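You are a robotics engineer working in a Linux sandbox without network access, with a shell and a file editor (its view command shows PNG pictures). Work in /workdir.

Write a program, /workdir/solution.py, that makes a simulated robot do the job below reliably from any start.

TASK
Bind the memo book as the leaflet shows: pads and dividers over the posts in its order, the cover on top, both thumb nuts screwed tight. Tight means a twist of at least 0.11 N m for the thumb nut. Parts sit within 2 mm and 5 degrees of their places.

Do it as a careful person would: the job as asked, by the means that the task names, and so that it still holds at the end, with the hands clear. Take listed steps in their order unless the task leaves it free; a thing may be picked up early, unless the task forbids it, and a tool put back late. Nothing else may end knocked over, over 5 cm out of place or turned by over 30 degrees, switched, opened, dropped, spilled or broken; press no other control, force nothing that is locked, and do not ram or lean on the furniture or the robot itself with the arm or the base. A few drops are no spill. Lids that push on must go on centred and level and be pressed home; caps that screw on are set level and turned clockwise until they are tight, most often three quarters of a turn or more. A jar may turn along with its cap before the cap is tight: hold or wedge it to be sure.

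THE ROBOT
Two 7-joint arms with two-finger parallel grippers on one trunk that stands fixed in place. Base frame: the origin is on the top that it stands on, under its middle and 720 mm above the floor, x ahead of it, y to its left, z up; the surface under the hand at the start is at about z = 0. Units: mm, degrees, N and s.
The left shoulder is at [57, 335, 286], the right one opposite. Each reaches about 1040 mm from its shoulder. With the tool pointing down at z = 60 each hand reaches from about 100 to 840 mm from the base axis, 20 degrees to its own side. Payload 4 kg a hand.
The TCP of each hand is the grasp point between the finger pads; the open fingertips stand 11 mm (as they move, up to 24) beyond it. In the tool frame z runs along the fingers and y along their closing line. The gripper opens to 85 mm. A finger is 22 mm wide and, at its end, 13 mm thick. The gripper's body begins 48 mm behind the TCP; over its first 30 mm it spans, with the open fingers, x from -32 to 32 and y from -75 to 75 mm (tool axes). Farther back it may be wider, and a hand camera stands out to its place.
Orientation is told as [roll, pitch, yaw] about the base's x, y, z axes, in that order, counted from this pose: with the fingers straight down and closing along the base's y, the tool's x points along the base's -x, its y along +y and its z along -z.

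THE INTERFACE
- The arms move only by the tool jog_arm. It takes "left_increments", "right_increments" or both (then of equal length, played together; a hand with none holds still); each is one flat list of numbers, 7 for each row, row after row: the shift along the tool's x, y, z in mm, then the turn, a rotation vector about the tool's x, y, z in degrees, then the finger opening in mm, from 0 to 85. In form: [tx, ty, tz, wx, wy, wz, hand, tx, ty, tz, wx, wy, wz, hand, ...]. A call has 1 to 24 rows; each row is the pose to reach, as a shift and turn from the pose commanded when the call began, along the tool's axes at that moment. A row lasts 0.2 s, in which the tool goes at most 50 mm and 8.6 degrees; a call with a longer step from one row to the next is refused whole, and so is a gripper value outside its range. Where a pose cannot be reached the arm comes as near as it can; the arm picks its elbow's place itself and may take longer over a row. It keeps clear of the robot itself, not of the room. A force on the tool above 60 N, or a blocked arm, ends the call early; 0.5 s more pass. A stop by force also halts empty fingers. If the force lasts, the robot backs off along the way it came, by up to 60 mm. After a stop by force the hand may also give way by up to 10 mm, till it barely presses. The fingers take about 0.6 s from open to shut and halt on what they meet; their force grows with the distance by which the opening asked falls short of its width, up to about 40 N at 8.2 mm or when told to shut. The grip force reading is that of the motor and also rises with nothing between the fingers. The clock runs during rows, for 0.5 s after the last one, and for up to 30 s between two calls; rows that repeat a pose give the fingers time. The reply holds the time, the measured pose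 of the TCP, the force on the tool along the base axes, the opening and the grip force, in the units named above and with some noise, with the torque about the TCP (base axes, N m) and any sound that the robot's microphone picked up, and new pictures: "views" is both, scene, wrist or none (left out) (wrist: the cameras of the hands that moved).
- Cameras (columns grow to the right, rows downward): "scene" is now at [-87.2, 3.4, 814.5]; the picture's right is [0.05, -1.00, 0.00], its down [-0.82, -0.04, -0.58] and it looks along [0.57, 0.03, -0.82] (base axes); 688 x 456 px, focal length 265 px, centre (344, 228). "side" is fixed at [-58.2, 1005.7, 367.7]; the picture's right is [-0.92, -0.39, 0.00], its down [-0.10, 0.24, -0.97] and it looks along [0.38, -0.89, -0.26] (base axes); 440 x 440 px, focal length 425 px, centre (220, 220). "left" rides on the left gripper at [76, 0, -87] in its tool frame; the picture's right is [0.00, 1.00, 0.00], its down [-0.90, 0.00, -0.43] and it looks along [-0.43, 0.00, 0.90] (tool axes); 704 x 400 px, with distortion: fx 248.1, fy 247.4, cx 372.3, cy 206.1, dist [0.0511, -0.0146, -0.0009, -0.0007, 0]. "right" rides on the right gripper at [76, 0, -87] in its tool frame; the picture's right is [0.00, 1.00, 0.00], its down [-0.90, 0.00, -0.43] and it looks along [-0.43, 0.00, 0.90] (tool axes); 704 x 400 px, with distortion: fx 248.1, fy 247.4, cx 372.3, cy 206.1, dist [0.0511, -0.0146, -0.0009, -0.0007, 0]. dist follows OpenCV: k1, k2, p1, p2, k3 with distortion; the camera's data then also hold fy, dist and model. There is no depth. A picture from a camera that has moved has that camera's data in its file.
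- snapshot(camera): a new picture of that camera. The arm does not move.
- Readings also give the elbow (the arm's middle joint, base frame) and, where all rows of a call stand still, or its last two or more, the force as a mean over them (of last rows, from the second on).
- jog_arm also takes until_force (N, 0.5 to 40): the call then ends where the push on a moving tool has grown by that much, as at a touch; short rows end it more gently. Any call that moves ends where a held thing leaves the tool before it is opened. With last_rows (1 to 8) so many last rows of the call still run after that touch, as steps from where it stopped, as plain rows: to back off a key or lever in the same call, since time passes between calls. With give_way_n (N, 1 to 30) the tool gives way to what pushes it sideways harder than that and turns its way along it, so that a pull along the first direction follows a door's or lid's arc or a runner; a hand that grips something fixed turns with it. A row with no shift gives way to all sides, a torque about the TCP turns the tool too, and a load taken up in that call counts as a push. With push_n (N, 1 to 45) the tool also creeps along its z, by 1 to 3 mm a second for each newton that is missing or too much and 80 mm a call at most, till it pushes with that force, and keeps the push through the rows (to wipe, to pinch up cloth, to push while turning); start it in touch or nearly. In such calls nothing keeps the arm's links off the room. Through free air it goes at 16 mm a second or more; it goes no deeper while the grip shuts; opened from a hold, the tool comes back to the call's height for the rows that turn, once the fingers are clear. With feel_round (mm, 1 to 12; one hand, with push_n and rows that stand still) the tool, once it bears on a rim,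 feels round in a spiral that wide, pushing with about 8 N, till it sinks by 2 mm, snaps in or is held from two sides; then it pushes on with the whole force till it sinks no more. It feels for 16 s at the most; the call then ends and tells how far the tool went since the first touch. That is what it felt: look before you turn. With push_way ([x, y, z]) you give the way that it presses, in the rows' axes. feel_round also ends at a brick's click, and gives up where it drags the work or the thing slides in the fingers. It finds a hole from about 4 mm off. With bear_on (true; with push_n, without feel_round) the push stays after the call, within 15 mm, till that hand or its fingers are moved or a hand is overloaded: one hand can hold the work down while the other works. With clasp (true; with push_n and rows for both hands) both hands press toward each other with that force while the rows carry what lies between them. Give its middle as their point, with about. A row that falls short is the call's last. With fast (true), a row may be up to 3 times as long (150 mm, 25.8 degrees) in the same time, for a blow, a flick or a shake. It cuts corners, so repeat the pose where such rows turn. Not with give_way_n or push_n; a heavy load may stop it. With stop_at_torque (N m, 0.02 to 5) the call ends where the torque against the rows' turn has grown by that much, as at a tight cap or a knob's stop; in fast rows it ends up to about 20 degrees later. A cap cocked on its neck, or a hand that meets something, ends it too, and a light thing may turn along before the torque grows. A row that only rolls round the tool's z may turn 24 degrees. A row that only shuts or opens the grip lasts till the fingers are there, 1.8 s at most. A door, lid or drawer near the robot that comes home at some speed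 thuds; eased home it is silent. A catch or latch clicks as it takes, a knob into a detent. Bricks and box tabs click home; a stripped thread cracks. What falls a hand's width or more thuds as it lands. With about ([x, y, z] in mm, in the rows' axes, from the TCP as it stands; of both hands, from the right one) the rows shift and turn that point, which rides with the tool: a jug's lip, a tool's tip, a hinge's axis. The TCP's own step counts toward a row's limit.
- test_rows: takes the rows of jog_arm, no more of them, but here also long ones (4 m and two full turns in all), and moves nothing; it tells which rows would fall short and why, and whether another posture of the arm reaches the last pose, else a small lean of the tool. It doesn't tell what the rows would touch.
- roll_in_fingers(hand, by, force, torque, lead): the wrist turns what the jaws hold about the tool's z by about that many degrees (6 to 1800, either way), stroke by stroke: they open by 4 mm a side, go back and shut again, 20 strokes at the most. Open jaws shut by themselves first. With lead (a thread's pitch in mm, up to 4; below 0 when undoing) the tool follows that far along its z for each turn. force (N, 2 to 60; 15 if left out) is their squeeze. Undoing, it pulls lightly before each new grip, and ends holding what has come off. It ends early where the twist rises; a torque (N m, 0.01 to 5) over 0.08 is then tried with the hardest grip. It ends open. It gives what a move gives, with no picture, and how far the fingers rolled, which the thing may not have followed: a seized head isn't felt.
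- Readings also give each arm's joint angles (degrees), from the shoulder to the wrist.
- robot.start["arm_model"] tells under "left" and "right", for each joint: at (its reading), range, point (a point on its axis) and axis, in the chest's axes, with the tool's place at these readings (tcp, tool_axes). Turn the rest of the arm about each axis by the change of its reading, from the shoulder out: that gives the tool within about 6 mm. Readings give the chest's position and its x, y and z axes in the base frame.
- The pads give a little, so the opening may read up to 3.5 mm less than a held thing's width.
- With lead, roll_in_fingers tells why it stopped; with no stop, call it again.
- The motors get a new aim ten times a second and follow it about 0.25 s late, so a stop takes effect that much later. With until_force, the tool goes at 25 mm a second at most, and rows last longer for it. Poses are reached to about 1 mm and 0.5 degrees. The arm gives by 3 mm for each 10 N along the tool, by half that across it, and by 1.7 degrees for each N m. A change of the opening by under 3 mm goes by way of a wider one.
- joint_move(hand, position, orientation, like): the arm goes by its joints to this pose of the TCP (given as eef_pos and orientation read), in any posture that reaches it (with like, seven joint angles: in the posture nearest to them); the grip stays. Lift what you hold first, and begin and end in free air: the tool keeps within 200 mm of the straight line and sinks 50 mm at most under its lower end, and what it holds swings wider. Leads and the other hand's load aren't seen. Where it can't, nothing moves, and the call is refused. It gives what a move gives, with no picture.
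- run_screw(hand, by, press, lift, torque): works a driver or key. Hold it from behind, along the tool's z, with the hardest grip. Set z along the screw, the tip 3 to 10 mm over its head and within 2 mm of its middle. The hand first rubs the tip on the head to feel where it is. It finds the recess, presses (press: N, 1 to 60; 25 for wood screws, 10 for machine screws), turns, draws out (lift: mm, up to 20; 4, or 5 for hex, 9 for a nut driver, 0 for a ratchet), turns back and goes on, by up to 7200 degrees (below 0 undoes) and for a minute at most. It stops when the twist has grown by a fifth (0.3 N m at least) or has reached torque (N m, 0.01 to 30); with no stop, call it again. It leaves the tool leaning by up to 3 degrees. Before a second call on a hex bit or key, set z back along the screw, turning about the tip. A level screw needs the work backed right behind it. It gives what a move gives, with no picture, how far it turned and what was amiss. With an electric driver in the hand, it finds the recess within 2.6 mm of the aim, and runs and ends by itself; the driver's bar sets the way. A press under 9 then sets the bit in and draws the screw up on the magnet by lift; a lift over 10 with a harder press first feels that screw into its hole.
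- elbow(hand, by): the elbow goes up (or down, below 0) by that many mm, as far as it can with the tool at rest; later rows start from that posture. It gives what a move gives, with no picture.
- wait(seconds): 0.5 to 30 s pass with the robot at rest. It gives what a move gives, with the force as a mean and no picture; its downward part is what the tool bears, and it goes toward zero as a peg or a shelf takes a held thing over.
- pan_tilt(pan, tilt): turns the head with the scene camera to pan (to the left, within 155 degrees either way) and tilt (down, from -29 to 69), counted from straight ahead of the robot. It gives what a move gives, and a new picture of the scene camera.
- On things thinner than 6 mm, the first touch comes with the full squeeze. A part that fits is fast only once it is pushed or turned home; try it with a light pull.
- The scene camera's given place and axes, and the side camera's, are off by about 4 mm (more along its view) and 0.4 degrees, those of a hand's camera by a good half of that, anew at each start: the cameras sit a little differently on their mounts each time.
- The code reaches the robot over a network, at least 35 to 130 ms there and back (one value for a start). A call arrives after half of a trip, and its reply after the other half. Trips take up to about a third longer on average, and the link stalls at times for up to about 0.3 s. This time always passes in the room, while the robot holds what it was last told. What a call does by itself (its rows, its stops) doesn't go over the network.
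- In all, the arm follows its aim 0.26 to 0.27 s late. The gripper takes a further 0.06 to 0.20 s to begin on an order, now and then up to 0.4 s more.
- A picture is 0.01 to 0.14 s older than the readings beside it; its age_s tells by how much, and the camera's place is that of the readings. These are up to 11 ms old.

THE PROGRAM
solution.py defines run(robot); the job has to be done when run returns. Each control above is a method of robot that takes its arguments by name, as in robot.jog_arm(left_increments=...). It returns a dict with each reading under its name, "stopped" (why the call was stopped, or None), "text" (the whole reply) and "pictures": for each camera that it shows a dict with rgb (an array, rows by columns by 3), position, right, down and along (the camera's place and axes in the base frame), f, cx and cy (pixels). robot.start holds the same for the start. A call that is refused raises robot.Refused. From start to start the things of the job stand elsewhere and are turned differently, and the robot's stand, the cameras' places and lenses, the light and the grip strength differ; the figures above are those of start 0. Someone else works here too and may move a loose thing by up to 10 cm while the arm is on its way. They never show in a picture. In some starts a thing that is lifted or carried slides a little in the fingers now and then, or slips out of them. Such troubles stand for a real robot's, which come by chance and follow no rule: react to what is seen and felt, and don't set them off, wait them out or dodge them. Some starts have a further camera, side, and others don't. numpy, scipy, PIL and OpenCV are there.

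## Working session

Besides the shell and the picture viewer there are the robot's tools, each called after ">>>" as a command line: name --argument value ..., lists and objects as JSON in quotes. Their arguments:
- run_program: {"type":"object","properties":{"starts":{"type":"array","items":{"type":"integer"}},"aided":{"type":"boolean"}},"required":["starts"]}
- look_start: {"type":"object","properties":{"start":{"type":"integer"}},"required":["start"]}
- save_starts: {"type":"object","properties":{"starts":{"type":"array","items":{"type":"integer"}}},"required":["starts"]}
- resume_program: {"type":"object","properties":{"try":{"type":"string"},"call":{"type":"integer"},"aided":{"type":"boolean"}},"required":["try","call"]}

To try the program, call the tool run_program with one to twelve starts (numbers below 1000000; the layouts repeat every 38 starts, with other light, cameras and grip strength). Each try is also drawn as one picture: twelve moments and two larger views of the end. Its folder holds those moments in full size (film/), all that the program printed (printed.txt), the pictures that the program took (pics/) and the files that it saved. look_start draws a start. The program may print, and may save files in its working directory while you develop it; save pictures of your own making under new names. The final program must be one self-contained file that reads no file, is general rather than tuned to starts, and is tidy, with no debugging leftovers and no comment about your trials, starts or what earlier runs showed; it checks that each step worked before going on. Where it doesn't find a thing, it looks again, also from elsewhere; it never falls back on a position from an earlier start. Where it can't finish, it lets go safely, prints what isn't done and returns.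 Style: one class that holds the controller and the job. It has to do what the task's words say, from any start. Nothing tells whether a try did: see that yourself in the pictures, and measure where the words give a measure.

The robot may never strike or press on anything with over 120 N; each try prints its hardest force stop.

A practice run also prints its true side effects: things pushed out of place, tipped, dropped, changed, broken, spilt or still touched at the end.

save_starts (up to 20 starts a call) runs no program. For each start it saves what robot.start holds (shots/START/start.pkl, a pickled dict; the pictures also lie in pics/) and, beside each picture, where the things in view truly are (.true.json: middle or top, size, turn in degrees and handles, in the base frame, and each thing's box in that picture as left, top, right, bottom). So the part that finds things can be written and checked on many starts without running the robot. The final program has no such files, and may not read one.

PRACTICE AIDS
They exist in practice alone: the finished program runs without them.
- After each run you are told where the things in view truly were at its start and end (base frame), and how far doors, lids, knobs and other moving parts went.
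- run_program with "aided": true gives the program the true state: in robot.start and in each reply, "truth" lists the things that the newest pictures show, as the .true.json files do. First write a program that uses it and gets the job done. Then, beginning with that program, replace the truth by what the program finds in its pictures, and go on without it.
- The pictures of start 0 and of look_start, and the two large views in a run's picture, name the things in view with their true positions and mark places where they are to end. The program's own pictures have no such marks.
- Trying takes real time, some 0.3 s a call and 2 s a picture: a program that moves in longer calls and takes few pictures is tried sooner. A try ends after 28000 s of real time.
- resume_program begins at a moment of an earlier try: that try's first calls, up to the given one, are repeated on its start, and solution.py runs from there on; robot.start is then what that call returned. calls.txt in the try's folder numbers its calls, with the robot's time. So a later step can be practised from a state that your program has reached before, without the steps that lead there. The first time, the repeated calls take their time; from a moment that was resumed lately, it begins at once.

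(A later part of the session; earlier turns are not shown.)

```bash
cd /workdir; cat dev/parts/o_pick.py dev/parts/n_world.py
```

```text
    # ------------------------------------------------------------------------------------- choosing the next grasp

    def seat_for(self, name, grip, width, ground):
        """The lowest height to which the fingers can take a sheet on the posts."""
        seat = self.stack_top() + max(0.4, overhang(name, grip, width) + 0.7)
        tool = self.on_posts(name, seat) @ inverse(grip)
        return seat + max(0.0, -finger_room(ground, tool[None], (width, width + 10), 1)[0])

    def screwing_pose(self, hand, post, height):
        """The upright tool over a post, with the wrist in the middle of its range."""
        place = apply(self.book, [*HOLES[post], height - BOOK_FACE])
        return tool_pose(place, heading(place - self.arms[hand].shoulder) + 180)

    def free_post(self):
        return next(post for post in range(len(HOLES)) if post not in self.started)

    def strain_at_book(self, hand, name, grip, width, ground, slack=0.0):
        """The strain with which a hand brings a thing to its place in the book as it holds it; infinite where it cannot."""
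        if name == "nut":
            upright = abs(level_pitch(grip)) < 3 + 2 * slack and not by_its_ends(grip)
            return self.strain(hand, self.screwing_pose(hand, self.free_post(), 75), 40) if upright else np.inf
        low, high = (self.on_posts(name, bottom) @ inverse(grip) for bottom in (self.stack_top(), POST_TOP + 20))
        if not within_reach(self.arms[hand], low) or abs(inverse(grip)[0, 3]) > 40 + 4 * slack or tilt_of(low[:3, 2]) > 24 + 2 * slack \
                or self.seat_for(name, grip, width, ground) > min(POST_TOP - 5.5, self.stack_top() + 9) + slack:
            return np.inf
        return max(self.strain(hand, low, width + 10), self.strain(hand, high, width))

    def ground_at_book(self, but=()):
        return height_map(self.solids(but, book=False), self.book[:3, 3])

    def strain_of_descent(self, hand, tool, opening, solids):
        """The strain with which a hand comes down to a pose among the things on the table; infinite where it cannot."""
        strain = self.strain(hand, tool, opening, by_feel=True)
        if strain == np.inf or not within_reach(self.arms[hand], shifted(tool, UP * 110)) or clearance([tool], HAND_BODY, [TABLE, *solids]) < 5:
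            return np.inf
        way = self.way_up(tool, opening)
        return max(strain, 3 * ramp(way.gap, 8, 0), self.strain(hand, way.high)) if way.gap > 0 else np.inf

    def grasps(self, thing, for_book, without=None, hands=HANDS):
        """For each hand and each way round, the best grasp that it can reach; the cheapest first."""
        solids, at_book = self.solids((thing, without)), self.ground_at_book((thing, without))
        plans = (nut_grasps if thing.name == "nut" else sheet_grasps)(thing, height_map(solids, thing.pose[:3, 3]))
        for plan in plans:
            plan.cost += 2.5 * sum(same_grasp(plan.tool, miss) for miss in self.misses)
        plans.sort(key=lambda plan: plan.cost)
        options = []
        for hand, flip in itertools.product(hands, (STILL, HALF_TURN)):
            best, yaw = None, yaw_and_lean(self.pose(hand))[0]
            for plan in itertools.islice((plan for plan in plans if within_reach(self.arms[hand], plan.tool)), 400):
                if best and plan.cost >= best.cost:
                    break
                grasp = SimpleNamespace(**{**vars(plan), "hand": hand, "tool": plan.tool @ flip, "grip": flip @ plan.grip})
                grasp.cost += abs(wrap(yaw_and_lean(grasp.tool)[0] - yaw)) / 400 + abs(level_pitch(grasp.grip) - setting_pitch(grasp.grip)) / 5
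                limit = best.cost if best else np.inf
                grasp.cost += self.strain_of_descent(hand, grasp.tool, grasp.opening, solids) if grasp.cost < limit else 0
                if for_book and grasp.cost < limit:
                    grasp.cost += min(3.5, self.strain_at_book(hand, thing.name, grasp.grip, grasp.width, at_book))
                best = grasp if grasp.cost < limit else best
            if best:
                best.cost += 0.4 * self.hands_by_reach(thing.pose[:3, 3]).index(hand)
                options.append(best)
        return sorted(options, key=lambda grasp: grasp.cost)

    def best_push(self, sheet, for_book):
        """The shove after which a sheet is easiest to take, if a hand can give it."""
        solids, best, options = self.solids([sheet]), SimpleNamespace(cost=np.inf), []
        for push in sheet_pushes(sheet, height_map(solids + self.room(), sheet.pose[:3, 3], 170)):
            option = SimpleNamespace(cost=np.inf)
            for (extra, tool), hand, flip in itertools.product(push.tools, HANDS, (STILL, HALF_TURN)):
                cost = push.cost + extra + 2.5 * sum(same_grasp(tool, miss) for miss in self.misses) + 0.3 * (hand != self.active)
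                if cost < option.cost:
                    cost += max(self.strain_of_descent(hand, pose @ flip, 0, solids) for pose in (tool, shifted(tool, push.shift)))
                if cost < option.cost:
                    option = SimpleNamespace(hand=hand, tool=tool @ flip, shift=push.shift, result=push.result, cost=cost)
            options.append(option)
        for option in sorted(options, key=lambda option: option.cost):
            if option.cost + 1 >= best.cost:
                break
            then = self.grasps(SimpleNamespace(name=sheet.name, pose=option.result), for_book, without=sheet)
            option.cost += then[0].cost if then else np.inf
            best = min(best, option, key=lambda each: each.cost)
        return best

    def hinders_binding(self, thing):
        points = apply(thing.pose, face_points(thing.name, 0)) if thing.name != "nut" else corners_of(thing)
        return (self.over_book(points, 146, 62) | self.over_book(points, 50, 90)).any()

    def next_move(self, wanted):
        """What to do next: take the wanted thing, put another aside for its sake, or shove it to where it can be taken."""
        thing = next((other for other in self.loose_things() if self.hinders_binding(other)), wanted)
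        for _ in range(4):
            above = [other for other in self.loose_things() if other is not thing and thing.name != "nut" and lies_on(other, thing)]
            thing = max(above, key=lambda other: other.pose[2, 3], default=thing)
        move = SimpleNamespace(thing=thing, for_book=thing is wanted, grasps=self.grasps(thing, thing is wanted), push=None)
        cost = move.grasps[0].cost if move.grasps else 30.0
        for other in self.loose_things() if cost > 5.5 else ():
            if other is not thing and gap_between(other, thing) < 24 and (other.name == "nut" or not any(
                    lies_on(upper, other) for upper in self.loose_things() if upper is not other)):
                aside, then = self.grasps(other, False), self.grasps(thing, thing is wanted, without=other)
                if aside and then and max(aside[0].cost, then[0].cost) + 2 < cost:
                    move, cost = SimpleNamespace(thing=other, for_book=False, grasps=aside, push=None), max(aside[0].cost, then[0].cost)
        if cost > 6.5 and thing.name != "nut" and thing.views is self.close_views:
            push = self.best_push(thing, thing is wanted)
            if push.cost + 1 < cost:
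                return SimpleNamespace(thing=thing, for_book=False, grasps=[], push=push)
        return move

    def prepare_move(self, name):
        """The next move toward binding a thing, once what it takes has been seen from close by."""
        self.close_views, inspected = [], []
        for thing in self.loose_things():
            thing.views = None
        for _ in range(12):
            if self.wanted(name) is None:
                self.search(name)
            if self.wanted(name) is None:
                raise RuntimeError(f"the {title(name)} was not found")
            self.last_places[name] = self.wanted(name).pose[:3, 3]
            move = self.next_move(self.wanted(name))
            again = inspected.count(move.thing.name)
            if move.thing.views is self.close_views and (move.thing.score > 0.7 and (move.grasps or move.push) or again > 1):
                return move
            self.inspect(move.thing, move.grasps[0] if move.grasps else None, 90 * again)
            inspected.append(move.thing.name)
        raise RuntimeError(f"the {title(name)} could not be seen clearly")

    # ---------------------------------------------------------------------------------- taking up and putting down

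    def still_there(self, thing, view):
        """Checks in a last picture that a thing lies where it did, and refines its pose."""
        cover = self.cards() + self.book_boxes()
        if thing.name == "nut":
            fresh = fit_nut([view], thing.pose, cover)
            refined = right_way_round([view, *thing.views], fit_nut([view, *thing.views], fresh.pose, cover, (2.5,)).pose, cover)
        else:
            fresh = fit_sheet([view], thing.name, [thing.pose], cover, (4, 4, 3, 3, 3, 3), (9, 5, 2.5, 2.5))
            refined = fit_outline([view, *thing.views], SHEET_OUTLINES[thing.name], fresh.pose, (3, 3, 4, 4, 4, 3), (4, 2.5),
                                  material_of(thing.name), cover)
        if fresh.score < 0.6 * thing.score or np.linalg.norm((fresh.pose - thing.pose)[:2, 3]) > 4:
            return False
        thing.pose = refined
        return True

    def reach_down(self, hand, tool, opening, short=1.5):
        """Lowers the fingers to a pose beside a thing and tells whether they got there without meeting anything."""
        if not self.align(hand, self.way_up(tool, opening).near, opening=opening, until_force=6):
            return False
        if self.creep(hand, tool, 3.5, 10):
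            self.move(hand, tool, hold=1)
        return (inverse(tool) @ self.pose(hand))[2, 3] > -short

    def withdraw(self, hand):
        """Takes empty fingers back up from among the things."""
        way = self.way_up(self.pose(hand), self.opening[hand])
        self.jog(hand, line(self.pose(hand), way.near, 15) + line(way.near, way.high, 15))

    def shove(self, sheet, push):
        self.take_turn(push.hand)
        self.misses.append(push.tool)
        if self.travel(push.hand, self.way_up(push.tool, 0).high, opening=85, look=True) and self.still_there(sheet, self.view(push.hand)):
            if self.reach_down(push.hand, push.tool, 0, short=4):
                self.creep(push.hand, shifted(self.pose(push.hand), push.shift), 6, 0)
                self.move(push.hand, shifted(self.pose(push.hand), -3 * unit(push.shift)))
                sheet.pose = push.result
            self.withdraw(push.hand)

    def pick(self, move):
        """Takes a thing up and tells whether it is in the hand then."""
        thing = move.thing
        for grasp in move.grasps:
            self.take_turn(grasp.hand)
            if self.travel(grasp.hand, self.way_up(grasp.tool, grasp.opening).high, opening=85, look=True):
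                break
        else:
            self.misses += [grasp.tool for grasp in move.grasps]
            return False
        hand = grasp.hand
        if not self.still_there(thing, self.view(hand)):
            return False
        grasp = next(iter(self.grasps(thing, move.for_book, hands=[hand])), None)
        if grasp is None or not self.travel(hand, self.way_up(grasp.tool, grasp.opening).high, height=0):
            return False
        narrowest, widest = sorted((grasp.width, width_of(thing.name)))
        if self.reach_down(hand, grasp.tool, grasp.opening) and self.set_opening(hand, grasp.width - 9) \
                and narrowest - 4 < self.width(hand) < widest + 5:
            grip = inverse(self.pose(hand)) @ grasp.tool @ grasp.grip
            self.held = SimpleNamespace(hand=hand, name=thing.name, thing=thing, width=self.width(hand), grip=shifted(grip, [0, -grip[1, 3], 0]))
            self.sheets.pop(thing.name, None)
            self.nuts = [nut for nut in self.nuts if nut is not thing]
            way = self.way_up(self.pose(hand), self.width(hand), UP)
            if self.creep(hand, way.near, 15, 0):
                self.move(hand, way.high, 15, hold=1, look=True)
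            if self.still_held():
                return True
        else:
            self.set_opening(hand, grasp.opening)
            self.withdraw(hand)
        self.misses.append(grasp.tool)
        return False

    def held_pose(self):
        return self.pose(self.held.hand) @ self.held.grip

    def held_bottom(self):
        """The height of the middle of the held thing's underside."""
        return self.held_pose()[2, 3] - (NUT_HEIGHT if self.held.name == "nut" else SHEET_SIZE[self.held.name][2]) / 2

    def still_held(self):
        """Feels whether the thing is still in the fingers, and looks how it sits there now."""
        held, view = self.held, self.view(self.held.hand)
        self.last_places[held.name] = self.held_pose()[:3, 3]
        if self.width(held.hand) < held.width - 4.5:
            self.held = None
            return False
        fit = fit_held(view, held.name, self.held_pose())
        if fit.score > 0.5:
            held.grip = inverse(view.tool) @ fit.pose
        return True

    def carry(self, goal):
        """Takes the held thing to a tool pose, just over the posts' height; tells whether it got there."""
        held = self.held
        self.raise_elbow(held.hand)
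        arrived = self.travel(held.hand, goal, POST_TOP + 8 + hanging_depth(held, self.pose(held.hand)), look=True)
        return self.still_held() and arrived

    def let_go(self):
        held, self.held = self.held, None
        self.set_opening(held.hand, held.width + 11)
        self.move(held.hand, self.pose(held.hand) @ frame((0, 0, -25)), 8)

    def plain_grips(self, name):
        """The hands and grips by which a thing that lies on the bare table can be bound, with their costs."""
        height = NUT_HEIGHT if name == "nut" else SHEET_SIZE[name][2]
        thing, at_book = SimpleNamespace(name=name, pose=frame(UP * height / 2), standing=True), self.ground_at_book()
        plans = [plan for plan in (nut_grasps if name == "nut" else sheet_grasps)(thing, height_map([], np.zeros(3)))
                 if plan.opening > plan.width + 12 and plan.cost < 2.4 and abs(plan.tool[0, 3]) < 10 and abs(plan.tool[2, 1]) < 0.01]
        plans = {(round(level_pitch(plan.grip)), round(heading(plan.tool[:3, 0]) / 90)): plan for plan in sorted(plans, key=lambda plan: -plan.cost)}
        grips = [(plan.cost + self.strain_at_book(hand, name, flip @ plan.grip, plan.width, at_book), hand, plan.tool @ flip)
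                 for plan, hand, flip in itertools.product(plans.values(), HANDS, (STILL, HALF_TURN))]
        return sorted((grip for grip in grips if grip[0] < np.inf), key=lambda grip: grip[0])

    def free_places(self):
        """Yields tool poses that set the held thing on a bare part of the table, first those from which it is easily bound."""
        held, here, grips = self.held, self.pose(self.held.hand), self.plain_grips(self.held.name)
        ground = height_map(self.solids() + self.room(), self.bench[:3, 3], 540, 5.0)
        needed = grid(*(np.arange(-half, half + 1, 10) for half in ((40, 40) if held.name == "nut" else (70, 50))), [0])
        spots = apply(self.bench, grid(np.arange(-260, 200, 20), np.arange(-460, 461, 20), [0]))
        spots, yaw, options = spots[spots[:, 0] > 130], yaw_and_lean(here)[0], []
        for turned in range(-180, 180, 30):
            free = height_at(ground, spots[:, None] + needed @ turn(UP * (yaw + turned)).T, 10).max(1) == 0
            options += [(np.linalg.norm(spot - here[:3, 3]) + 0.5 * np.linalg.norm(spot - self.bench[:3, 3]) + abs(turned), turned, tuple(spot))
                        for spot in spots[free]]
        options.sort()
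        for allowed in (grips[0][0] + 0.8, grips[0][0] + 2.5, None) if grips else (None,):
            for _, turned, spot in options[:60] + options[60::7]:
                tool = tool_pose((0, 0, 0), yaw + turned, setting_pitch(held.grip))
                tool = shifted(tool, spot - (tool @ held.grip)[:3, 3] * [1, 1, 0] + UP * hanging_depth(held, tool))
                lying = frame(spot, turn(UP * heading((tool @ held.grip)[:3, 0])))
                if max(self.strain(held.hand, tool, held.width + 11), self.strain(held.hand, shifted(tool, UP * 60), held.width)) < 2.5 and (
                        allowed is None or any(cost + self.strain(hand, lying @ grip) < allowed for cost, hand, grip in grips if cost < allowed)):
                    yield tool

    def set_down(self):
        """Lays the held thing on the table; where no free place can be reached, on what is under it."""
        held = self.held
        for tool in itertools.islice(self.free_places(), 0, 30, 5):
            if self.carry(shifted(tool, UP * 60)) or self.held is None:
                break
        if self.held is None:
            return
        here = self.pose(held.hand)
        self.creep(held.hand, shifted(here, -UP * (here[2, 3] - hanging_depth(held, here) + 3)), 3, 11)
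        place, along = self.held_pose()[:3, 3] * [1, 1, 0], heading(self.held_pose()[:3, 0])
        self.let_go()
        self.last_places[held.name] = place
        thing = SimpleNamespace(**{**vars(held.thing), "views": None, "standing": True})
        if held.name == "nut":
            thing.pose = frame(place + UP * NUT_HEIGHT / 2)
            self.nuts.append(thing)
        else:
            thing.pose = frame(place + UP * SHEET_SIZE[held.name][2] / 2, turn(UP * along))
            thing.fits = {material_of(held.name): SimpleNamespace(name=held.name, pose=thing.pose, score=thing.score)}
            self.sheets[held.name] = thing

    # ---------------------------------------------------------------------------------------- what is on the bench

    def stack_top(self):
        return BOOK_FACE + sum(SHEET_SIZE[name][2] for name in self.bound)

    def on_post(self, post, bottom):
        """The pose of a nut on a post, with its underside at a height."""
        return self.book @ frame((*HOLES[post], bottom - BOOK_FACE + NUT_HEIGHT / 2))

    def on_posts(self, name, bottom):
        """The pose of a sheet on the posts, with its underside at a height."""
        return self.book @ frame((0, 0, bottom - BOOK_FACE + SHEET_SIZE[name][2] / 2))

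    def book_boxes(self):
        """Boxes for the back cover with what is bound on it, its tabs and its nuts."""
        top = self.stack_top()
        tabs = [box(self.book @ frame((65.5, TAB_PLACE[name], top / 2 - BOOK_FACE)), (13, 18, top)) for name in self.bound if name in DIVIDERS]
        return [box(self.book @ frame((0, 0, top / 2 - BOOK_FACE)), (120, 58, top)), *tabs,
                *(box(self.on_post(post, top), (22, 22, 26)) for post in self.started)]

    def loose_things(self):
        return [*self.sheets.values(), *self.nuts]

    def solids(self, but=(), book=True):
        """Boxes for all that lies on the table."""
        posts = [box(self.book @ frame((*hole, POST_TOP / 2 - BOOK_FACE)), (5, 5, POST_TOP)) for hole in HOLES]
        things = [thing for thing in self.boards + self.loose_things() if not any(thing is other for other in but)]
        return jig_boxes(self.book) + (posts + self.book_boxes() if book else []) + [solid for thing in things for solid in boxes_of(thing)]

    def off_the_bench(self, points):
        x, y, _ = np.moveaxis(apply(inverse(self.bench), points), -1, 0)
        return (x < -350) | (x > 440) | (y < -620) | (y > 515)

    def over_book(self, points, length=128, width=66):
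        return (np.abs(apply(inverse(self.book), points)[..., :2]) < [length / 2, width / 2]).all(-1)

    def take_in(self, views, place, radius):
        """Updates what is known of the loose things and the boards round a place."""
        at_book = radius < 300 and self.over_book(place, 150, 110)
        centre = np.r_[place[:2], max(place[2], self.stack_top() + 4) if at_book else 15.0]
        names, cover = [name for name in SHEET_SIZE if name not in self.bound], self.cards() + self.book_boxes()

        def skip(points):
            return self.off_the_bench(points) | (self.over_book(points) & (not at_book))

        known = list(self.sheets.values())
        sightings = find_sheets(views, names, known, centre, radius, cover, skip)
        self.sheets = name_sheets(merge_sightings(known, sightings, views, centre, radius, cover), names)
        cover += [sheet_box(sheet) for sheet in self.sheets.values()]
        self.track_boards(views, centre, radius, cover)
        self.track_nuts(views, centre, radius, cover)

    def track_boards(self, views, centre, radius, cover):
        for name, size, yaw, count in (("rest", REST_SIZE, 0, 2), ("nut board", NUT_BOARD_SIZE, 90, 1)):
            known = [board for board in self.boards if board.name == name]
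            for board in known:
                if box_distance(centre, box(board.pose, size)) < radius:
                    score, pose = fit_slab(views_of(views, board.pose[:3, 3], 4) or views, size, board.pose, cover)
                    board.pose = pose if score > 0.5 else board.pose
            if len(known) < count and radius > 300:
                around = (centre, radius) if name == "rest" else (apply(self.bench, [110, 0, 0]), 130)
                found = [pose for score, pose in find_slabs(views, size, yaw, *around, count, cover) if score > 0.35]
                self.boards += [SimpleNamespace(name=name, pose=pose) for pose in found
                                if all(pose_gap(pose, board.pose)[0] > 120 for board in known)]

    def track_nuts(self, views, centre, radius, cover):
        def levels(foot):
            return {0.0, float(height_at(height_map(self.solids(but=self.nuts), foot, 2), foot))}

        top = self.book[:3, 3] * [1, 1, 0] + UP * self.stack_top()
        found = find_nuts(views, centre * [1, 1, 0], radius, cover, lambda points: self.off_the_bench(points) | self.over_book(points), levels)
        if "cover" in self.bound and np.abs(top - centre)[:2].max() < radius:
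            found += find_nuts(views, top, 80, cover, lambda points: ~self.over_book(points, 140, 78), lambda foot: [top[2]])
        for nut in self.nuts:
            place = nut.pose[:3, 3]
            if np.abs(place - centre)[:2].max() < radius - 20 and len(seen_values(views, place[None], lambda view: view.light, cover)):
                nut.score *= 0.6
        kept = [nut for nut in self.nuts if nut.score > 0.35 and all(pose_gap(nut.pose, new.pose)[0] > 18 for new in found)]
        self.nuts = sorted(kept + found, key=lambda nut: -nut.score)[:len(HOLES) - len(self.started)]

    # ---------------------------------------------------------------------------------------------- looking round

    def place_book(self, pose):
        """The jig is fixed to the bench, so the book's place tells where the bench and the room round it are."""
        self.book, self.bench = pose, frame(pose[:3, 3] * [1, 1, 0])
        self.parking = {hand: self.parking_place(hand) for hand in HANDS}

    def find_the_book(self):
        for pan in (0, -40, 40, None):
            book = find_book([self.view(camera) for camera in ("scene", *HANDS)])
            if book.score > 0.45:
                return self.place_book(book.pose)
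            if pan is not None:
                for hand in HANDS:
                    self.park(hand)
                self.call("pan_tilt", pan=pan, tilt=58)
        raise RuntimeError("the back cover with the posts was not found")

    def calibrate(self, hand, leeway):
        """Measures the book and the camera's place on a hand together; tells whether that worked."""
        now = yaw_and_lean(self.pose(hand))[0]
        for yaws in ((90, -90), (180, 0), (135, -45)):
            views = [view for yaw in sorted(yaws, key=lambda yaw: abs(wrap(yaw - now)))
                     for view in self.look_at(hand, self.book[:3, 3] + UP * 10, 185, (65, -65), yaw)]
            if not views:
                return False
            fit = calibrate_on_book(views, self.book, leeway)
            if fit.score > 0.6:
                self.place_book(fit.book)
                self.mounts[hand] = fit.mount
                return True
        return False

    def read_leaflet(self):
        """Finds the leaflet and returns the pages in its order."""
        middle, evidence = apply(self.bench, [275, 0, 115]), 0
        for distance, yaw, aside in ((330, 0, 0), (400, 0, 60), (380, 30, -60), (380, -30, 0)):
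            for view in self.look_with_either(middle + [0, aside, 0], distance, (0,), yaw):
                leaflet = find_leaflet(view, self.bench)
                if leaflet.score > 0.45:
                    self.leaflet, evidence = leaflet.pose, evidence + read_steps(view, leaflet.pose)
                    if order_of(evidence):
                        return order_of(evidence)
        raise RuntimeError("the leaflet could not be read")

    def survey_views(self, hand):
        """Pictures from high up of a hand's half of the bench."""
        side = SIDE[hand]
        spots = (((150, 300), 0), ((-40, 30), 180 - 90 * side), ((-110, 300), 180))
        return [view for (x, y), yaw in spots for view in self.look_at(hand, apply(self.bench, [x, y * side, 0]), 360, (0,), yaw)]

    def all_found(self):
        return len(self.sheets) + len(self.bound) == len(SHEET_SIZE) and len(self.nuts) + len(self.started) == len(HOLES)

    def sweep(self, found):
        """Looks over the bench closely, part by part, till something is found."""
        spots = [(x, y * side) for side in (SIDE[self.active], -SIDE[self.active])
                 for x, y in ((-150, 70), (40, 110), (290, 330), (60, 360), (-170, 340))]
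        for spot in spots:
            if found():
                return
            place = apply(self.bench, [*spot, 0])
            views = self.look_with_either(place, 290, (70, -70))
            if views:
                self.take_in(views, place, 220)

    def search(self, name):
        """Looks for a thing round the place where it last was, then all over the bench."""
        place = self.last_places.get(name)
        for turned in () if place is None else (0, 90):
            views = self.look_with_either(place * [1, 1, 0], 290, (70, -70), yaw_and_lean(self.pose(self.active))[0] + turned)
            for centre in (place * [1, 1, 0], self.book[:3, 3]) if views else ():
                if self.wanted(name) is None and np.linalg.norm((centre - place)[:2]) < 250:
                    self.take_in(views, centre, 220)
            if self.wanted(name) is not None:
                return
        self.sweep(lambda: self.wanted(name) is not None)

    def wanted(self, name):
        if name == "nut":
            return max(self.nuts, key=lambda nut: (nut.pose[2, 2] > 0.7, nut.views is self.close_views, nut.score), default=None)
        return self.sheets.get(name)

    def inspect(self, thing, grasp, turned):
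        """Takes a close look at a thing and at what lies round it, with the hand that is to take it."""
        place = thing.pose[:3, 3]
        yaw = (heading(thing.pose[:3, 0]) if grasp is None else yaw_and_lean(grasp.tool)[0]) + turned
        self.close_views = self.look_with_either(place, 200, (55, -55), yaw, first=grasp and grasp.hand)
        if self.close_views:
            self.take_in(self.close_views, place, 160)

    def measure_posts(self, view):
        """Follows the back cover, which has a little play in its jig."""
        posts = post_outline(self.stack_top() - BOOK_FACE)
        posts = posts[[not any(np.linalg.norm(point[:2] - HOLES[post]) < 9 for post in self.started) for point in posts]]
        pose = fit_outline([view], posts, self.book, (1, 1, 0, 0, 0, 0.5), (4, 2.5, 2.5))
        if support([view], posts, pose).rim > 0.55 and pose_gap(pose, self.book)[0] < 2.5:
            self.book = self.book @ step_pose(0.7 * step_between(self.book, pose))
```

```bash
cd /workdir; cat dev/parts/a_head.py dev/parts/b_geom.py dev/parts/c_cam.py
```

```text
"""Binds the memo book: threads the pages over the posts in the leaflet's order and screws both nuts tight.

Units are mm, degrees and N. A pose is a 4 x 4 matrix in the base frame. A sheet's frame lies in its middle, with x
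along its length, y toward its holes and z out of its face; the book's frame is that of the back cover's face.
"""
import itertools
from types import SimpleNamespace

import cv2
import numpy as np
from scipy import ndimage
from scipy.optimize import least_squares, linear_sum_assignment, linprog
from scipy.spatial.transform import Rotation

HANDS = ("left", "right")
SIDE, OTHER = {"left": 1, "right": -1}, {"left": "right", "right": "left"}
UP = np.array([0.0, 0.0, 1.0])
STILL = np.eye(4)
TOOL_DOWN = np.diag([-1.0, 1.0, -1.0])

PADS = ("pink", "yellow", "green", "blue")
DIVIDERS = ("orange", "teal", "purple")
PAGES = PADS + DIVIDERS
SHEET_SIZE = {**dict.fromkeys(PADS, (118.0, 56.0, 8.0)), **dict.fromkeys(DIVIDERS, (118.0, 56.0, 2.0)),
              "cover": (120.0, 58.0, 3.0)}
TAB_PLACE = {"orange": 18.0, "teal": 0.0, "purple": -18.0}
HOLES = np.array([[-40.0, 18.0], [40.0, 18.0]])
HOLE_RADIUS = 3.5
BOOK_FACE, POST_TOP, POST_RADIUS, TIP_RADIUS = 8.0, 57.0, 2.5, 1.5
REST_SIZE, NUT_BOARD_SIZE = (330.0, 120.0, 6.0), (110.0, 40.0, 8.0)
NUT_RADIUS, NUT_HEIGHT, THREAD_PITCH = 10.3, 15.0, 0.8
TIGHTEN_TO = 0.16

# Against the table's grey: hue, its spread, weakest and strongest tint, darkest and lightest brightness.
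COLOURS = {"pink": (-33, 18, 0.06, 0.33, 0.05, 9), "yellow": (22, 7, 0.08, 0.65, 0.15, 9),
           "green": (62, 30, 0.06, 0.27, 0.0, 9), "blue": (180, 18, 0.06, 0.28, -0.3, 9),
           "orange": (13, 8, 0.15, 1.4, -0.1, 9), "deep orange": (4, 11, 0.55, 1.4, 0.08, 9), "teal": (147, 12, 0.13, 1.4, -9, 9),
           "purple": (-105, 18, 0.14, 0.6, -0.5, 9), "crimson": (-42, 11, 0.3, 1.6, -9, 9),
           "cover": (-36, 18, 0.15, 1.6, -9, 9), "wood": (-3, 5, 0.15, 0.75, -9, 0.2), "brass": (17, 5, 0.45, 1.4, -9, 0.4)}
SHEET_HUES = {"pink": (-31, 20), "yellow": (21, 10), "green": (66, 30), "blue": (180, 24), "orange": (7, 10),
              "teal": (147, 15), "purple": (-105, 25), "cover": (-38, 25)}
PRINTED_HUES = {"pink": (-48, 12), "yellow": (22, 7), "green": (87, 18), "blue": (-178, 11), "orange": (1, 7),
                "teal": (150, 11), "purple": (-121, 15)}

# ---------------------------------------------------------------------------------------------------------- poses

def turn(vector):
    """Rotation matrix of a rotation vector in degrees."""
    return cv2.Rodrigues(np.radians(np.asarray(vector, float)))[0]


def turn_vector(rotation):
    return Rotation.from_matrix(rotation).as_rotvec(degrees=True)


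def frame(position=(0, 0, 0), rotation=np.eye(3)):
    pose = STILL.copy()
    pose[:3, :3], pose[:3, 3] = rotation, position
    return pose


def inverse(pose):
    return frame(-pose[:3, :3].T @ pose[:3, 3], pose[:3, :3].T)


def apply(pose, points):
    return np.asarray(points, float) @ pose[:3, :3].T + pose[:3, 3]


def shifted(pose, shift):
    return frame(pose[:3, 3] + shift, pose[:3, :3])


def step_pose(step):
    """Pose of a shift followed by a rotation vector."""
    return frame(step[:3], turn(step[3:6]))


def pose_gap(a, b):
    """Distance and angle between two poses."""
    return np.linalg.norm(a[:3, 3] - b[:3, 3]), np.linalg.norm(turn_vector(a[:3, :3].T @ b[:3, :3]))


def unit(vector):
    return vector / np.maximum(np.linalg.norm(vector, axis=-1, keepdims=True), 1e-9)


def wrap(angle):
    return (angle + 180) % 360 - 180


def heading(vector):
    return np.degrees(np.arctan2(vector[1], vector[0]))


def tilt_of(axis):
    return np.degrees(np.arccos(np.clip(abs(axis[2]), 0, 1)))


def tool_pose(position, yaw, pitch=0.0):
    """A tool that points down; a positive pitch raises its camera's side."""
    return frame(position, turn(UP * yaw) @ TOOL_DOWN @ turn([0, pitch, 0]))


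def yaw_and_lean(pose):
    """Splits a tool's orientation into its yaw and the rotation vector that leans it from the vertical."""
    axis = np.cross(-UP, pose[:3, 2])
    lean = unit(axis) * np.degrees(np.arctan2(np.linalg.norm(axis), -pose[2, 2]))
    return heading((turn(-lean) @ pose[:3, :3] @ TOOL_DOWN)[:, 0]), lean


def line(start, end, step=45.0, turn_step=8.0):
    """Poses along the straight way from one pose to another, without the first."""
    distance, angle = pose_gap(start, end)
    count = max(1, int(np.ceil(max(distance / step, angle / turn_step))))
    change = turn_vector(start[:3, :3].T @ end[:3, :3])
    return [frame(start[:3, 3] + (end[:3, 3] - start[:3, 3]) * u, start[:3, :3] @ turn(change * u))
            for u in np.arange(1, count + 1) / count]


def grid(*axes):
    return np.array(list(itertools.product(*axes)), float)


def box(pose, size):
    return pose, np.asarray(size, float) / 2


def box_distance(points, solid):
    """Signed distance of points from a box."""
    pose, half = solid
    beyond = np.abs((points - pose[:3, 3]) @ pose[:3, :3]) - half
    return np.linalg.norm(np.maximum(beyond, 0), axis=-1) + np.minimum(beyond.max(-1), 0)


# -------------------------------------------------------------------------------------------------- arm and hand

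def arm_state(model, joints):
    """Tool pose, joint places and joint axes in the base frame."""
    pose, places, axes = model.chest, [], []
    for point, axis, angle in zip(model.points, model.axes, joints - model.at):
        places.append(pose[:3, :3] @ point + pose[:3, 3])
        axes.append(pose[:3, :3] @ axis)
        rotation = turn(axis * angle)
        pose = pose @ frame(point - rotation @ point, rotation)
    return pose @ model.tool, np.array(places), np.array(axes)


def follow(model, joints, target, rounds=2):
    """Joint angles after the smallest joint motion toward a pose, as the arm's controller makes it."""
    for _ in range(rounds):
        pose, places, axes = arm_state(model, joints)
        jacobian = np.vstack([np.cross(axes, pose[:3, 3] - places).T / 1000, axes.T])
        error = np.r_[(target[:3, 3] - pose[:3, 3]) / 1000, cv2.Rodrigues(target[:3, :3] @ pose[:3, :3].T)[0][:, 0]]
        change = np.degrees(jacobian.T @ np.linalg.solve(jacobian @ jacobian.T + 1e-5 * np.eye(6), error))
        joints = joints + change * min(1.0, 25 / max(np.abs(change).max(), 1e-9))
        if np.abs(change).max() < 1:
            break
    return joints


def wrist_reach(model, tool):
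    return np.linalg.norm(tool[:3, 3] - tool[:3, 2] * model.hand_length - model.shoulder)


def within_reach(model, tool):
    return 245 < wrist_reach(model, tool) < model.upper_arm + model.forearm - 8


def upright_posture(model, target):
    """Joint angles that reach a pose with the elbow up, or None where the wrist is out of reach."""
    if not within_reach(model, target):
        return None
    wrist = apply(target, [0, 0, -model.hand_length]) - model.shoulder
    reach, upper, fore = np.linalg.norm(wrist), model.upper_arm, model.forearm
    bend = np.degrees(np.arccos((reach ** 2 - upper ** 2 - fore ** 2) / (2 * upper * fore)))
    rise = np.degrees(np.arcsin(wrist[2] / reach) + np.arccos((upper ** 2 + reach ** 2 - fore ** 2) / (2 * upper * reach)))
    signs = np.sign(model.axes[[0, 6], 2]) * -1
    joints = np.array([-heading(wrist) * signs[0], 90 - rise, 0, bend, 0, 90 + rise - bend,
                       wrap(180 - yaw_and_lean(target)[0] + heading(wrist)) * signs[1]])
    joints = follow(model, joints, target, 8)
    joints[6] = wrap(joints[6])
    return joints if pose_gap(arm_state(model, joints)[0], target)[0] < 2 else None


def rough_posture(model, target):
    """The upright posture at a pose, or that of one close to it which has been worked out before."""
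    cell = (*np.round(target[:3, 3] / 10), *np.round(target[:3, ::2].ravel() * 12))
    if cell not in model.postures:
        model.postures[cell] = upright_posture(model, target)
    return model.postures[cell]


def joint_room(model, joints):
    """Degrees left to the nearest joint limit."""
    return min((joints - model.limits[:, 0]).min(), (model.limits[:, 1] - joints).min())


def fingertip(opening):
    """How far the fingertips stand beyond the TCP."""
    return float(np.interp(opening, [0, 21, 40, 56, 62, 66.5, 70, 78, 85],
                           [24.5, 24.1, 22.4, 19.7, 18.4, 17.3, 16.2, 13.7, 11.0]))


def hand_spheres(opening):
    """Spheres (x, y, z, radius in the tool frame) that cover the fingers, then the hand with its cameras and the wrist."""
    half, tip = opening / 2, fingertip(opening)
    pairs = [(0, half + 5, tip - 11, 12), (0, half + 12, tip - 36, 16), (0, half + 18, tip - 60, 18),
             (0, half / 2 + 32, -55, 18), (0, half / 2 + 28, -80, 20), (-3, 13, -122, 44), (56, 26, -153, 24)]
    return np.array([(x, y * sign, z, r) for x, y, z, r in pairs for sign in (-1, 1)]
                    + [(0, 0, z, 39) for z in (-85, -160, -185, -210, -235)]
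                    + [(0, 0, -265, 47), (0, 0, -310, 55), (78, 0, -102, 22), (-33, 0, -100, 22)], float)


OPEN_HAND, LINK_SPHERES = hand_spheres(85), 9


def arm_spheres(model, joints):
    """Spheres that cover an arm in the base frame: first those of its links, then those of its open hand."""
    tool, places, _ = arm_state(model, joints)
    links = np.vstack([np.linspace(places[1], places[3], 6), np.linspace(places[3], places[5], 5)[1:-1]])
    return np.vstack([np.c_[links, np.full(LINK_SPHERES, 58.0)], np.c_[apply(tool, OPEN_HAND[:, :3]), OPEN_HAND[:, 3]]])


def sphere_gap(first, second):
    return (np.linalg.norm(first[:, None, :3] - second[:, :3], axis=-1) - first[:, None, 3] - second[:, 3]).min()


def clearance(poses, spheres, solids):
    """The least gap between boxes and spheres that ride on a frame through some poses."""
    centres = np.array([apply(pose, spheres[:, :3]) for pose in poses])
    return min((box_distance(centres, solid) - spheres[:, 3]).min() for solid in solids)

# -------------------------------------------------------------------------------------------------------- cameras

def camera_pose(view):
    return view.tool @ view.mount


def project(view, points, camera=None):
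    """Pixels of points in the base frame; those outside of the lens's field come out far outside the picture."""
    camera = camera_pose(view) if camera is None else camera
    local = (np.asarray(points, float) - camera[:3, 3]) @ camera[:3, :3]
    depth = np.maximum(local[..., 2], 1e-3)
    x, y = local[..., 0] / depth, local[..., 1] / depth
    k1, k2, p1, p2, k3 = view.dist
    r2 = np.minimum(x * x + y * y, 3.4)
    radial = 1 + r2 * (k1 + r2 * (k2 + r2 * k3))
    u = view.lens[0, 0] * (x * radial + 2 * p1 * x * y + p2 * (r2 + 2 * x * x)) + view.lens[0, 2]
    v = view.lens[1, 1] * (y * radial + 2 * p2 * x * y + p1 * (r2 + 2 * y * y)) + view.lens[1, 2]
    return np.clip(np.stack([u, v], -1), -2000, 2000)


def on_level(view, pixels, z):
    """Where the rays of pixels meet the level plane at height z."""
    pixels = np.asarray(pixels, float)
    flat = cv2.undistortPoints(pixels.reshape(-1, 1, 2), view.lens, view.dist)[:, 0]
    camera = camera_pose(view)
    rays = np.c_[flat, np.ones(len(flat))] @ camera[:3, :3].T
    points = camera[:3, 3] + rays * ((z - camera[2, 3]) / np.minimum(rays[:, 2:], -1e-3))
    return points.reshape(pixels.shape[:-1] + (3,))


def sample(image, pixels, smooth=True):
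    """Values of an image at pixels, zero outside of it."""
    shape = pixels.shape[:-1]
    flat = pixels.reshape(-1, shape[-1], 2).astype(np.float32)
    values = cv2.remap(image, flat, None, cv2.INTER_LINEAR if smooth else cv2.INTER_NEAREST)
    return values.reshape(shape + image.shape[2:])
```

```bash
cd /workdir; cat dev/parts/d_fit.py
```

```text
def hand_mask(view):
    """Pixels that the camera's own hand does not hide."""
    free = np.full(view.rgb.shape[:2], 255, np.uint8)
    if view.opening is not None:
        half, tip = view.opening / 2, fingertip(view.opening)
        for sign in (-1, 1):
            finger = grid((-11.5, 11.5), (half, half + 10), (tip + 0.5, tip - 40))
            links = grid((-20, 20), (half - 2, half + 24), (tip - 40, tip - 46))
            knuckle = grid((-22, 22), (25, 75), (-48,))
            for part in (finger, np.vstack([finger[1::2], links]), np.vstack([links, knuckle])):
                corners = project(view, apply(view.tool, part * [1, sign, 1]))
                cv2.fillConvexPoly(free, cv2.convexHull(corners.round().astype(np.int32)), 0)
        free[-26:] = 0
    return cv2.erode(free, np.ones((5, 5), np.uint8), borderValue=0)


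def tint_of(colours):
    """Colours without their brightness: red against blue, and green against both."""
    red, green, blue = np.moveaxis(np.log(np.asarray(colours, np.float32) + 8), -1, 0)
    return np.stack([0.707 * (red - blue), 0.816 * (green - (red + blue) / 2)], -1)


def prepare(view):
    """Adds what the searches need to a view: slopes, colours against the grey of the table, and the hand's mask."""
    view.image = cv2.GaussianBlur(view.rgb.astype(np.float32), (0, 0), 0.5)
    view.slopes = [cv2.Sobel(view.image, cv2.CV_32F, *order, scale=1 / 8) for order in ((1, 0), (0, 1))]
    view.free, view.likeness = hand_mask(view), {}
    tint, light = tint_of(view.image), np.log(view.image.max(-1) + 8)
    rows, columns = np.mgrid[0:light.shape[0]:6, 0:light.shape[1]:6]
    usable = view.free[::6, ::6] > 0
    near = usable & (np.abs(on_level(view, np.dstack([columns, rows]), 0)[..., 0] - 230) < 240)
    usable = near if near.sum() > 300 else usable
    tints, lights, grey = tint[::6, ::6][usable], light[::6, ::6][usable], np.zeros(2)
    for spread in (0.2, 0.1, 0.05, 0.03, 0.03):
        weights = np.exp(-((tints - grey) ** 2).sum(1) / 2 / spread ** 2) * np.where(lights < 5.47, 1, 0.1) + 1e-12
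        grey = weights @ tints / weights.sum()
    view.tint = tint - grey.astype(np.float32)
    view.light = light - np.float32(np.average(lights, weights=weights))
    return view


def ramp(value, low, high):
    return np.clip((value - low) / (high - low), 0, 1)


def colour_match(tint, light, name):
    hue, spread, weakest, strongest, darkest, lightest = COLOURS[name]
    cosine, sine = float(np.cos(np.radians(hue))), float(np.sin(np.radians(hue)))
    along, aside = tint[..., 0] * cosine + tint[..., 1] * sine, np.abs(tint[..., 1] * cosine - tint[..., 0] * sine)
    return (ramp(along, 0.6 * weakest, 1.4 * weakest) * ramp(along, 1.15 * strongest, 0.9 * strongest)
            * ramp(along * float(np.tan(np.radians(spread))) - aside, -0.03, 0.0)
            * ramp(light, darkest - 0.1, darkest + 0.1) * ramp(light, lightest + 0.1, lightest - 0.1))


def likeness(view, name):
    """How much each pixel looks like a material; 'pad' is any pad's colour, also where it is bleached to white."""
    if name not in view.likeness:
        if name == "pad":
            white = np.maximum(ramp(view.light, 0.1, 0.28), ramp(view.light, 0.08, 0.17) * ramp(view.image.max(-1), 200, 228))
            white *= ramp(np.linalg.norm(view.tint, axis=-1), 0.2, 0.1)
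            match = np.max([white] + [colour_match(view.tint, view.light, pad) for pad in PADS], axis=0)
        else:
            match = np.max([colour_match(view.tint, view.light, shade) for shade in COLOURS if shade.endswith(name)], axis=0)
        pattern = np.ones((9, 9) if name == "cover" else (1, 1), np.uint8)
        view.likeness[name] = cv2.morphologyEx(match.astype(np.float32), cv2.MORPH_CLOSE, pattern)
    return view.likeness[name]


# ------------------------------------------------------------------------------------------------ fitting outlines
# An outline is an array of points on edges. A row holds the place, the normals of the two faces that meet there and
# a kind: the upper or lower rim of a slab, a hole or print in its face, or an edge that shows only as a silhouette.

UPPER, LOWER, MARK, SILHOUETTE = range(4)


def edge_rows(places, first, second, kind):
    return np.hstack([*np.broadcast_arrays(places, first, second), np.full((len(places), 1), kind)])


def circle(count, phase=0.0):
    angles = (np.arange(count) + phase) * 2 * np.pi / count
    return np.c_[np.cos(angles), np.sin(angles), np.zeros(count)]


def slab_outline(size, centre=(0, 0, 0), spacing=5.0):
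    half, parts = np.array(size) / 2, []
    for axis, sign in itertools.product((0, 1), (-1, 1)):
        outward, along = np.eye(3)[axis] * sign, np.eye(3)[1 - axis]
        places = centre + outward * half + np.outer(np.linspace(-1, 1, int(size[1 - axis] / spacing)) * (half[1 - axis] - 3), along)
        parts += [edge_rows(places + UP * half, UP, outward, UPPER), edge_rows(places - UP * half, -UP, outward, LOWER)]
    return np.vstack(parts)


def turned_outline(profile, centre=(0, 0, 0), spacing=4.0):
    """The silhouette of an upright round thing, from the radii and heights of its side, lowest first."""
    radii, heights = np.array(profile, float).T
    slopes = [np.arctan2(r0 - r1, z1 - z0) for r0, r1, z0, z1 in zip(radii, radii[1:], heights, heights[1:])]
    faces, parts = [-np.pi / 2, *slopes, np.pi / 2], []

    def normals(slope, phase=0.0):
        return circle(24, phase) * np.cos(slope) + UP * np.sin(slope)

    for index, (radius, z) in enumerate(profile):
        parts.append(edge_rows(centre + circle(24) * radius + UP * z, normals(faces[index]), normals(faces[index + 1]), SILHOUETTE))
        for level in np.arange(z + 1, heights[index + 1] - 0.9, spacing) if index < len(slopes) else []:
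            places = centre + circle(24) * np.interp(level, heights, radii) + UP * level
            parts.append(edge_rows(places, normals(slopes[index], -0.5), normals(slopes[index], 0.5), SILHOUETTE))
    return np.vstack(parts)


def sheet_outline(name):
    """A sheet's rim and holes, with a divider's tab or the cover's label."""
    length, _, height = SHEET_SIZE[name]
    parts = [slab_outline(SHEET_SIZE[name])]
    if name in DIVIDERS:
        tab = slab_outline((13, 18, height), (length / 2 + 6.5, TAB_PLACE[name], 0), 3.5)
        parts = [parts[0][(parts[0][:, 6] < 0.5) | (np.abs(parts[0][:, 1] - TAB_PLACE[name]) > 10)], tab[tab[:, 6] > -0.5]]
    if name == "cover":
        label = slab_outline((57, 24, height), (0, -8.5, 0))[:, :9]
        parts.append(edge_rows(*np.hsplit(label[label[:, 5] > 0], 3), MARK))
    holes = [edge_rows(np.r_[hole, height / 2] + circle(10) * HOLE_RADIUS, UP, -circle(10), MARK) for hole in HOLES]
    return np.vstack(parts + holes)


def post_outline(lowest):
    """Both posts in the book's frame, as far as they stand above a height."""
    top = POST_TOP - BOOK_FACE
    profile = [(POST_RADIUS, min(lowest + 3, top - 7)), (POST_RADIUS, top - 6), (TIP_RADIUS, top)]
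    return np.vstack([turned_outline(profile, np.r_[hole, 0], 3.0)[24:] for hole in HOLES])


SHEET_OUTLINES = {name: sheet_outline(name) for name in SHEET_SIZE}
NUT_OUTLINE = turned_outline([(8.7, -7.5), (NUT_RADIUS, -5.3), (NUT_RADIUS, 5.3), (8.7, 7.5)], spacing=2.5)
BACK_COVER = slab_outline((120, 58, 0))
HALF_TURN = frame(rotation=turn(UP * 180))


def is_hidden(view, points, solids):
    """Whether boxes stand between the camera and points."""
    hidden = np.zeros(points.shape[:-1], bool)
    for pose, half in solids:
        eye, ends = (apply(inverse(pose), p) for p in (camera_pose(view)[:3, 3], points))
        reach = 1 / np.where(ends == eye, 1e-9, ends - eye)
        first, second = (-half - [1, 1, 0] - eye) * reach, (half + [1, 1, 0] - eye) * reach
        enter, leave = np.minimum(first, second).max(-1), np.maximum(first, second).min(-1)
        hidden |= (enter < leave) & (enter < 0.998) & (leave > 0)
    return hidden


def find_edges(view, outline, pose, reach, material=None, cover=()):
    """Looks across the visible edges of an outline for steps in the picture."""
    to_eye = apply(inverse(pose), camera_pose(view)[:3, 3]) - outline[:, :3]
    first, second = ((to_eye * outline[:, part]).sum(1) > 0 for part in (slice(3, 6), slice(6, 9)))
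    edges = outline[np.where(outline[:, 9] == SILHOUETTE, first != second, first | second)]
    points, kind, tangent = edges[:, :3], edges[:, 9], unit(np.cross(edges[:, 3:6], edges[:, 6:9]))
    outward = edges[:, 6:9] + edges[:, 3:6] * (kind == SILHOUETTE)[:, None]
    pixels, beside, beyond = project(view, apply(pose, [points, points + tangent, points + outward]))
    along = unit(beside - pixels)
    across = along[:, ::-1] * [1, -1]
    across *= np.sign(((beyond - pixels) * across).sum(1))[:, None]
    offsets = np.arange(-reach, reach + 0.1, 0.5 if reach < 7 else 1.0)
    track = pixels[:, None] + offsets[:, None] * across[:, None]
    slopes = np.stack([sample(slope, track) for slope in view.slopes], -1)
    step, slant = (np.linalg.norm((slopes * way[:, None, None]).sum(-1), axis=-1) for way in (across, along))
    peak = step >= ndimage.maximum_filter1d(step, 3, axis=1, mode="constant", cval=1e9)
    strength = np.maximum(step - slant - 1.0, 0)
    weights = peak * strength / (strength + 7) * (sample(view.free, track, False) > 0)
    if material:
        inside, outside = (sample(likeness(view, material), track + shift * across[:, None]) for shift in (-2.5, 2.5))
        fitting = 0.1 + 0.9 * inside * (1 - 0.65 * outside)
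        weights *= np.choose(kind.astype(int)[:, None], [fitting, *np.maximum(fitting, [0.35 * (1 - outside), 1 + 0 * inside, 0.5 * (1 - outside)])])
    weights[(kind == MARK)[:, None] & (np.abs(offsets) > 4)] = 0
    seen = (sample(view.free, pixels[:, None], False)[:, 0] > 0) & ~is_hidden(view, apply(pose, points), cover)
    return SimpleNamespace(view=view, points=points[seen], pixels=pixels[seen], across=across[seen], offsets=offsets,
                           weights=weights[seen], kind=kind[seen], in_view=seen.mean() if len(seen) else 0.0)


def settle(found, jacobian, leeway, gone):
    """The step that lays an outline on the steps found beside it, trusting near ones more and more."""
    weights, offsets = np.vstack([edges.weights for edges in found]), found[0].offsets
    step, stiffness = np.zeros(len(leeway)), 1 / np.maximum(leeway, 1e-3) ** 2
    for spread in np.geomspace(offsets[-1] / 2, offsets[-1] / 5, 6):
        shares = weights * np.exp(-((offsets - (jacobian @ step)[:, None]) / spread) ** 2 / 2)
        total = shares.sum(1) + 1e-9
        trusted = jacobian.T * (total / (total + 0.15)) / spread ** 2
        step = np.linalg.solve(trusted @ jacobian + np.diag(stiffness), trusted @ (shares @ offsets / total) - stiffness * gone)
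    return step


NUDGES = np.array([step_pose(step) for step in np.eye(6) * 0.05])


def slopes_of(edges, poses, cameras=None):
    """How far the edges move across themselves per unit of each nudge of the thing or of the camera."""
    moved = [project(edges.view, apply(pose, edges.points), camera) for pose, camera in zip(poses, cameras or [None] * 6)]
    return ((np.array(moved) - edges.pixels) * edges.across).sum(-1).T / 0.05


def step_between(start, pose):
    gone = inverse(start) @ pose
    return np.r_[gone[:3, 3], turn_vector(gone[:3, :3])]


def fit_outline(views, outline, pose, leeway, reaches, material=None, cover=()):
    """Moves a pose till the outline lies on edges in all views; leeway is the expected error of its six values."""
    start = pose
    for reach in reaches:
        found = [find_edges(view, outline, pose, reach, material, cover) for view in views]
        jacobian = np.vstack([slopes_of(edges, pose @ NUDGES) for edges in found])
        pose = pose @ step_pose(settle(found, jacobian, np.array(leeway, float), step_between(start, pose)))
    return pose


def fit_mount(views, outline, pose, mount, leeway, reaches, cover):
    """Like fit_outline for the back cover, but also finds how the camera truly sits on its hand."""
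    start, stated = pose, mount
    for view in views:
        view.mount = mount
    for reach in reaches:
        found = [find_edges(view, outline, pose, reach, "crimson", cover) for view in views]
        jacobian = np.vstack([np.hstack([slopes_of(edges, pose @ NUDGES),
                                         slopes_of(edges, [pose] * 6, list(camera_pose(edges.view) @ NUDGES))]) for edges in found])
        step = settle(found, jacobian, np.r_[leeway, 2, 2, 4, 0.2, 0.2, 0.2], np.r_[step_between(start, pose), step_between(stated, mount)])
        pose, mount = pose @ step_pose(step[:6]), mount @ step_pose(step[6:])
        for view in views:
            view.mount = mount
    return pose, mount


def support(views, outline, pose, material=None, cover=()):
    """The shares of an outline's rim and of its marks that lie on edges, and how many times it is in view."""
    found = [find_edges(view, outline, pose, 2.5, material, cover) for view in views]
    hit = np.concatenate([np.minimum((edges.weights * np.exp(-(edges.offsets / 1.3) ** 4)).max(1, initial=0) / 0.25, 1)
                          for edges in found])
    marks = np.concatenate([edges.kind for edges in found]) == MARK
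    return SimpleNamespace(rim=hit[~marks].sum() / ((~marks).sum() + 5), marks=hit[marks].sum() / (marks.sum() + 2),
                           in_view=sum(edges.in_view for edges in found))
```

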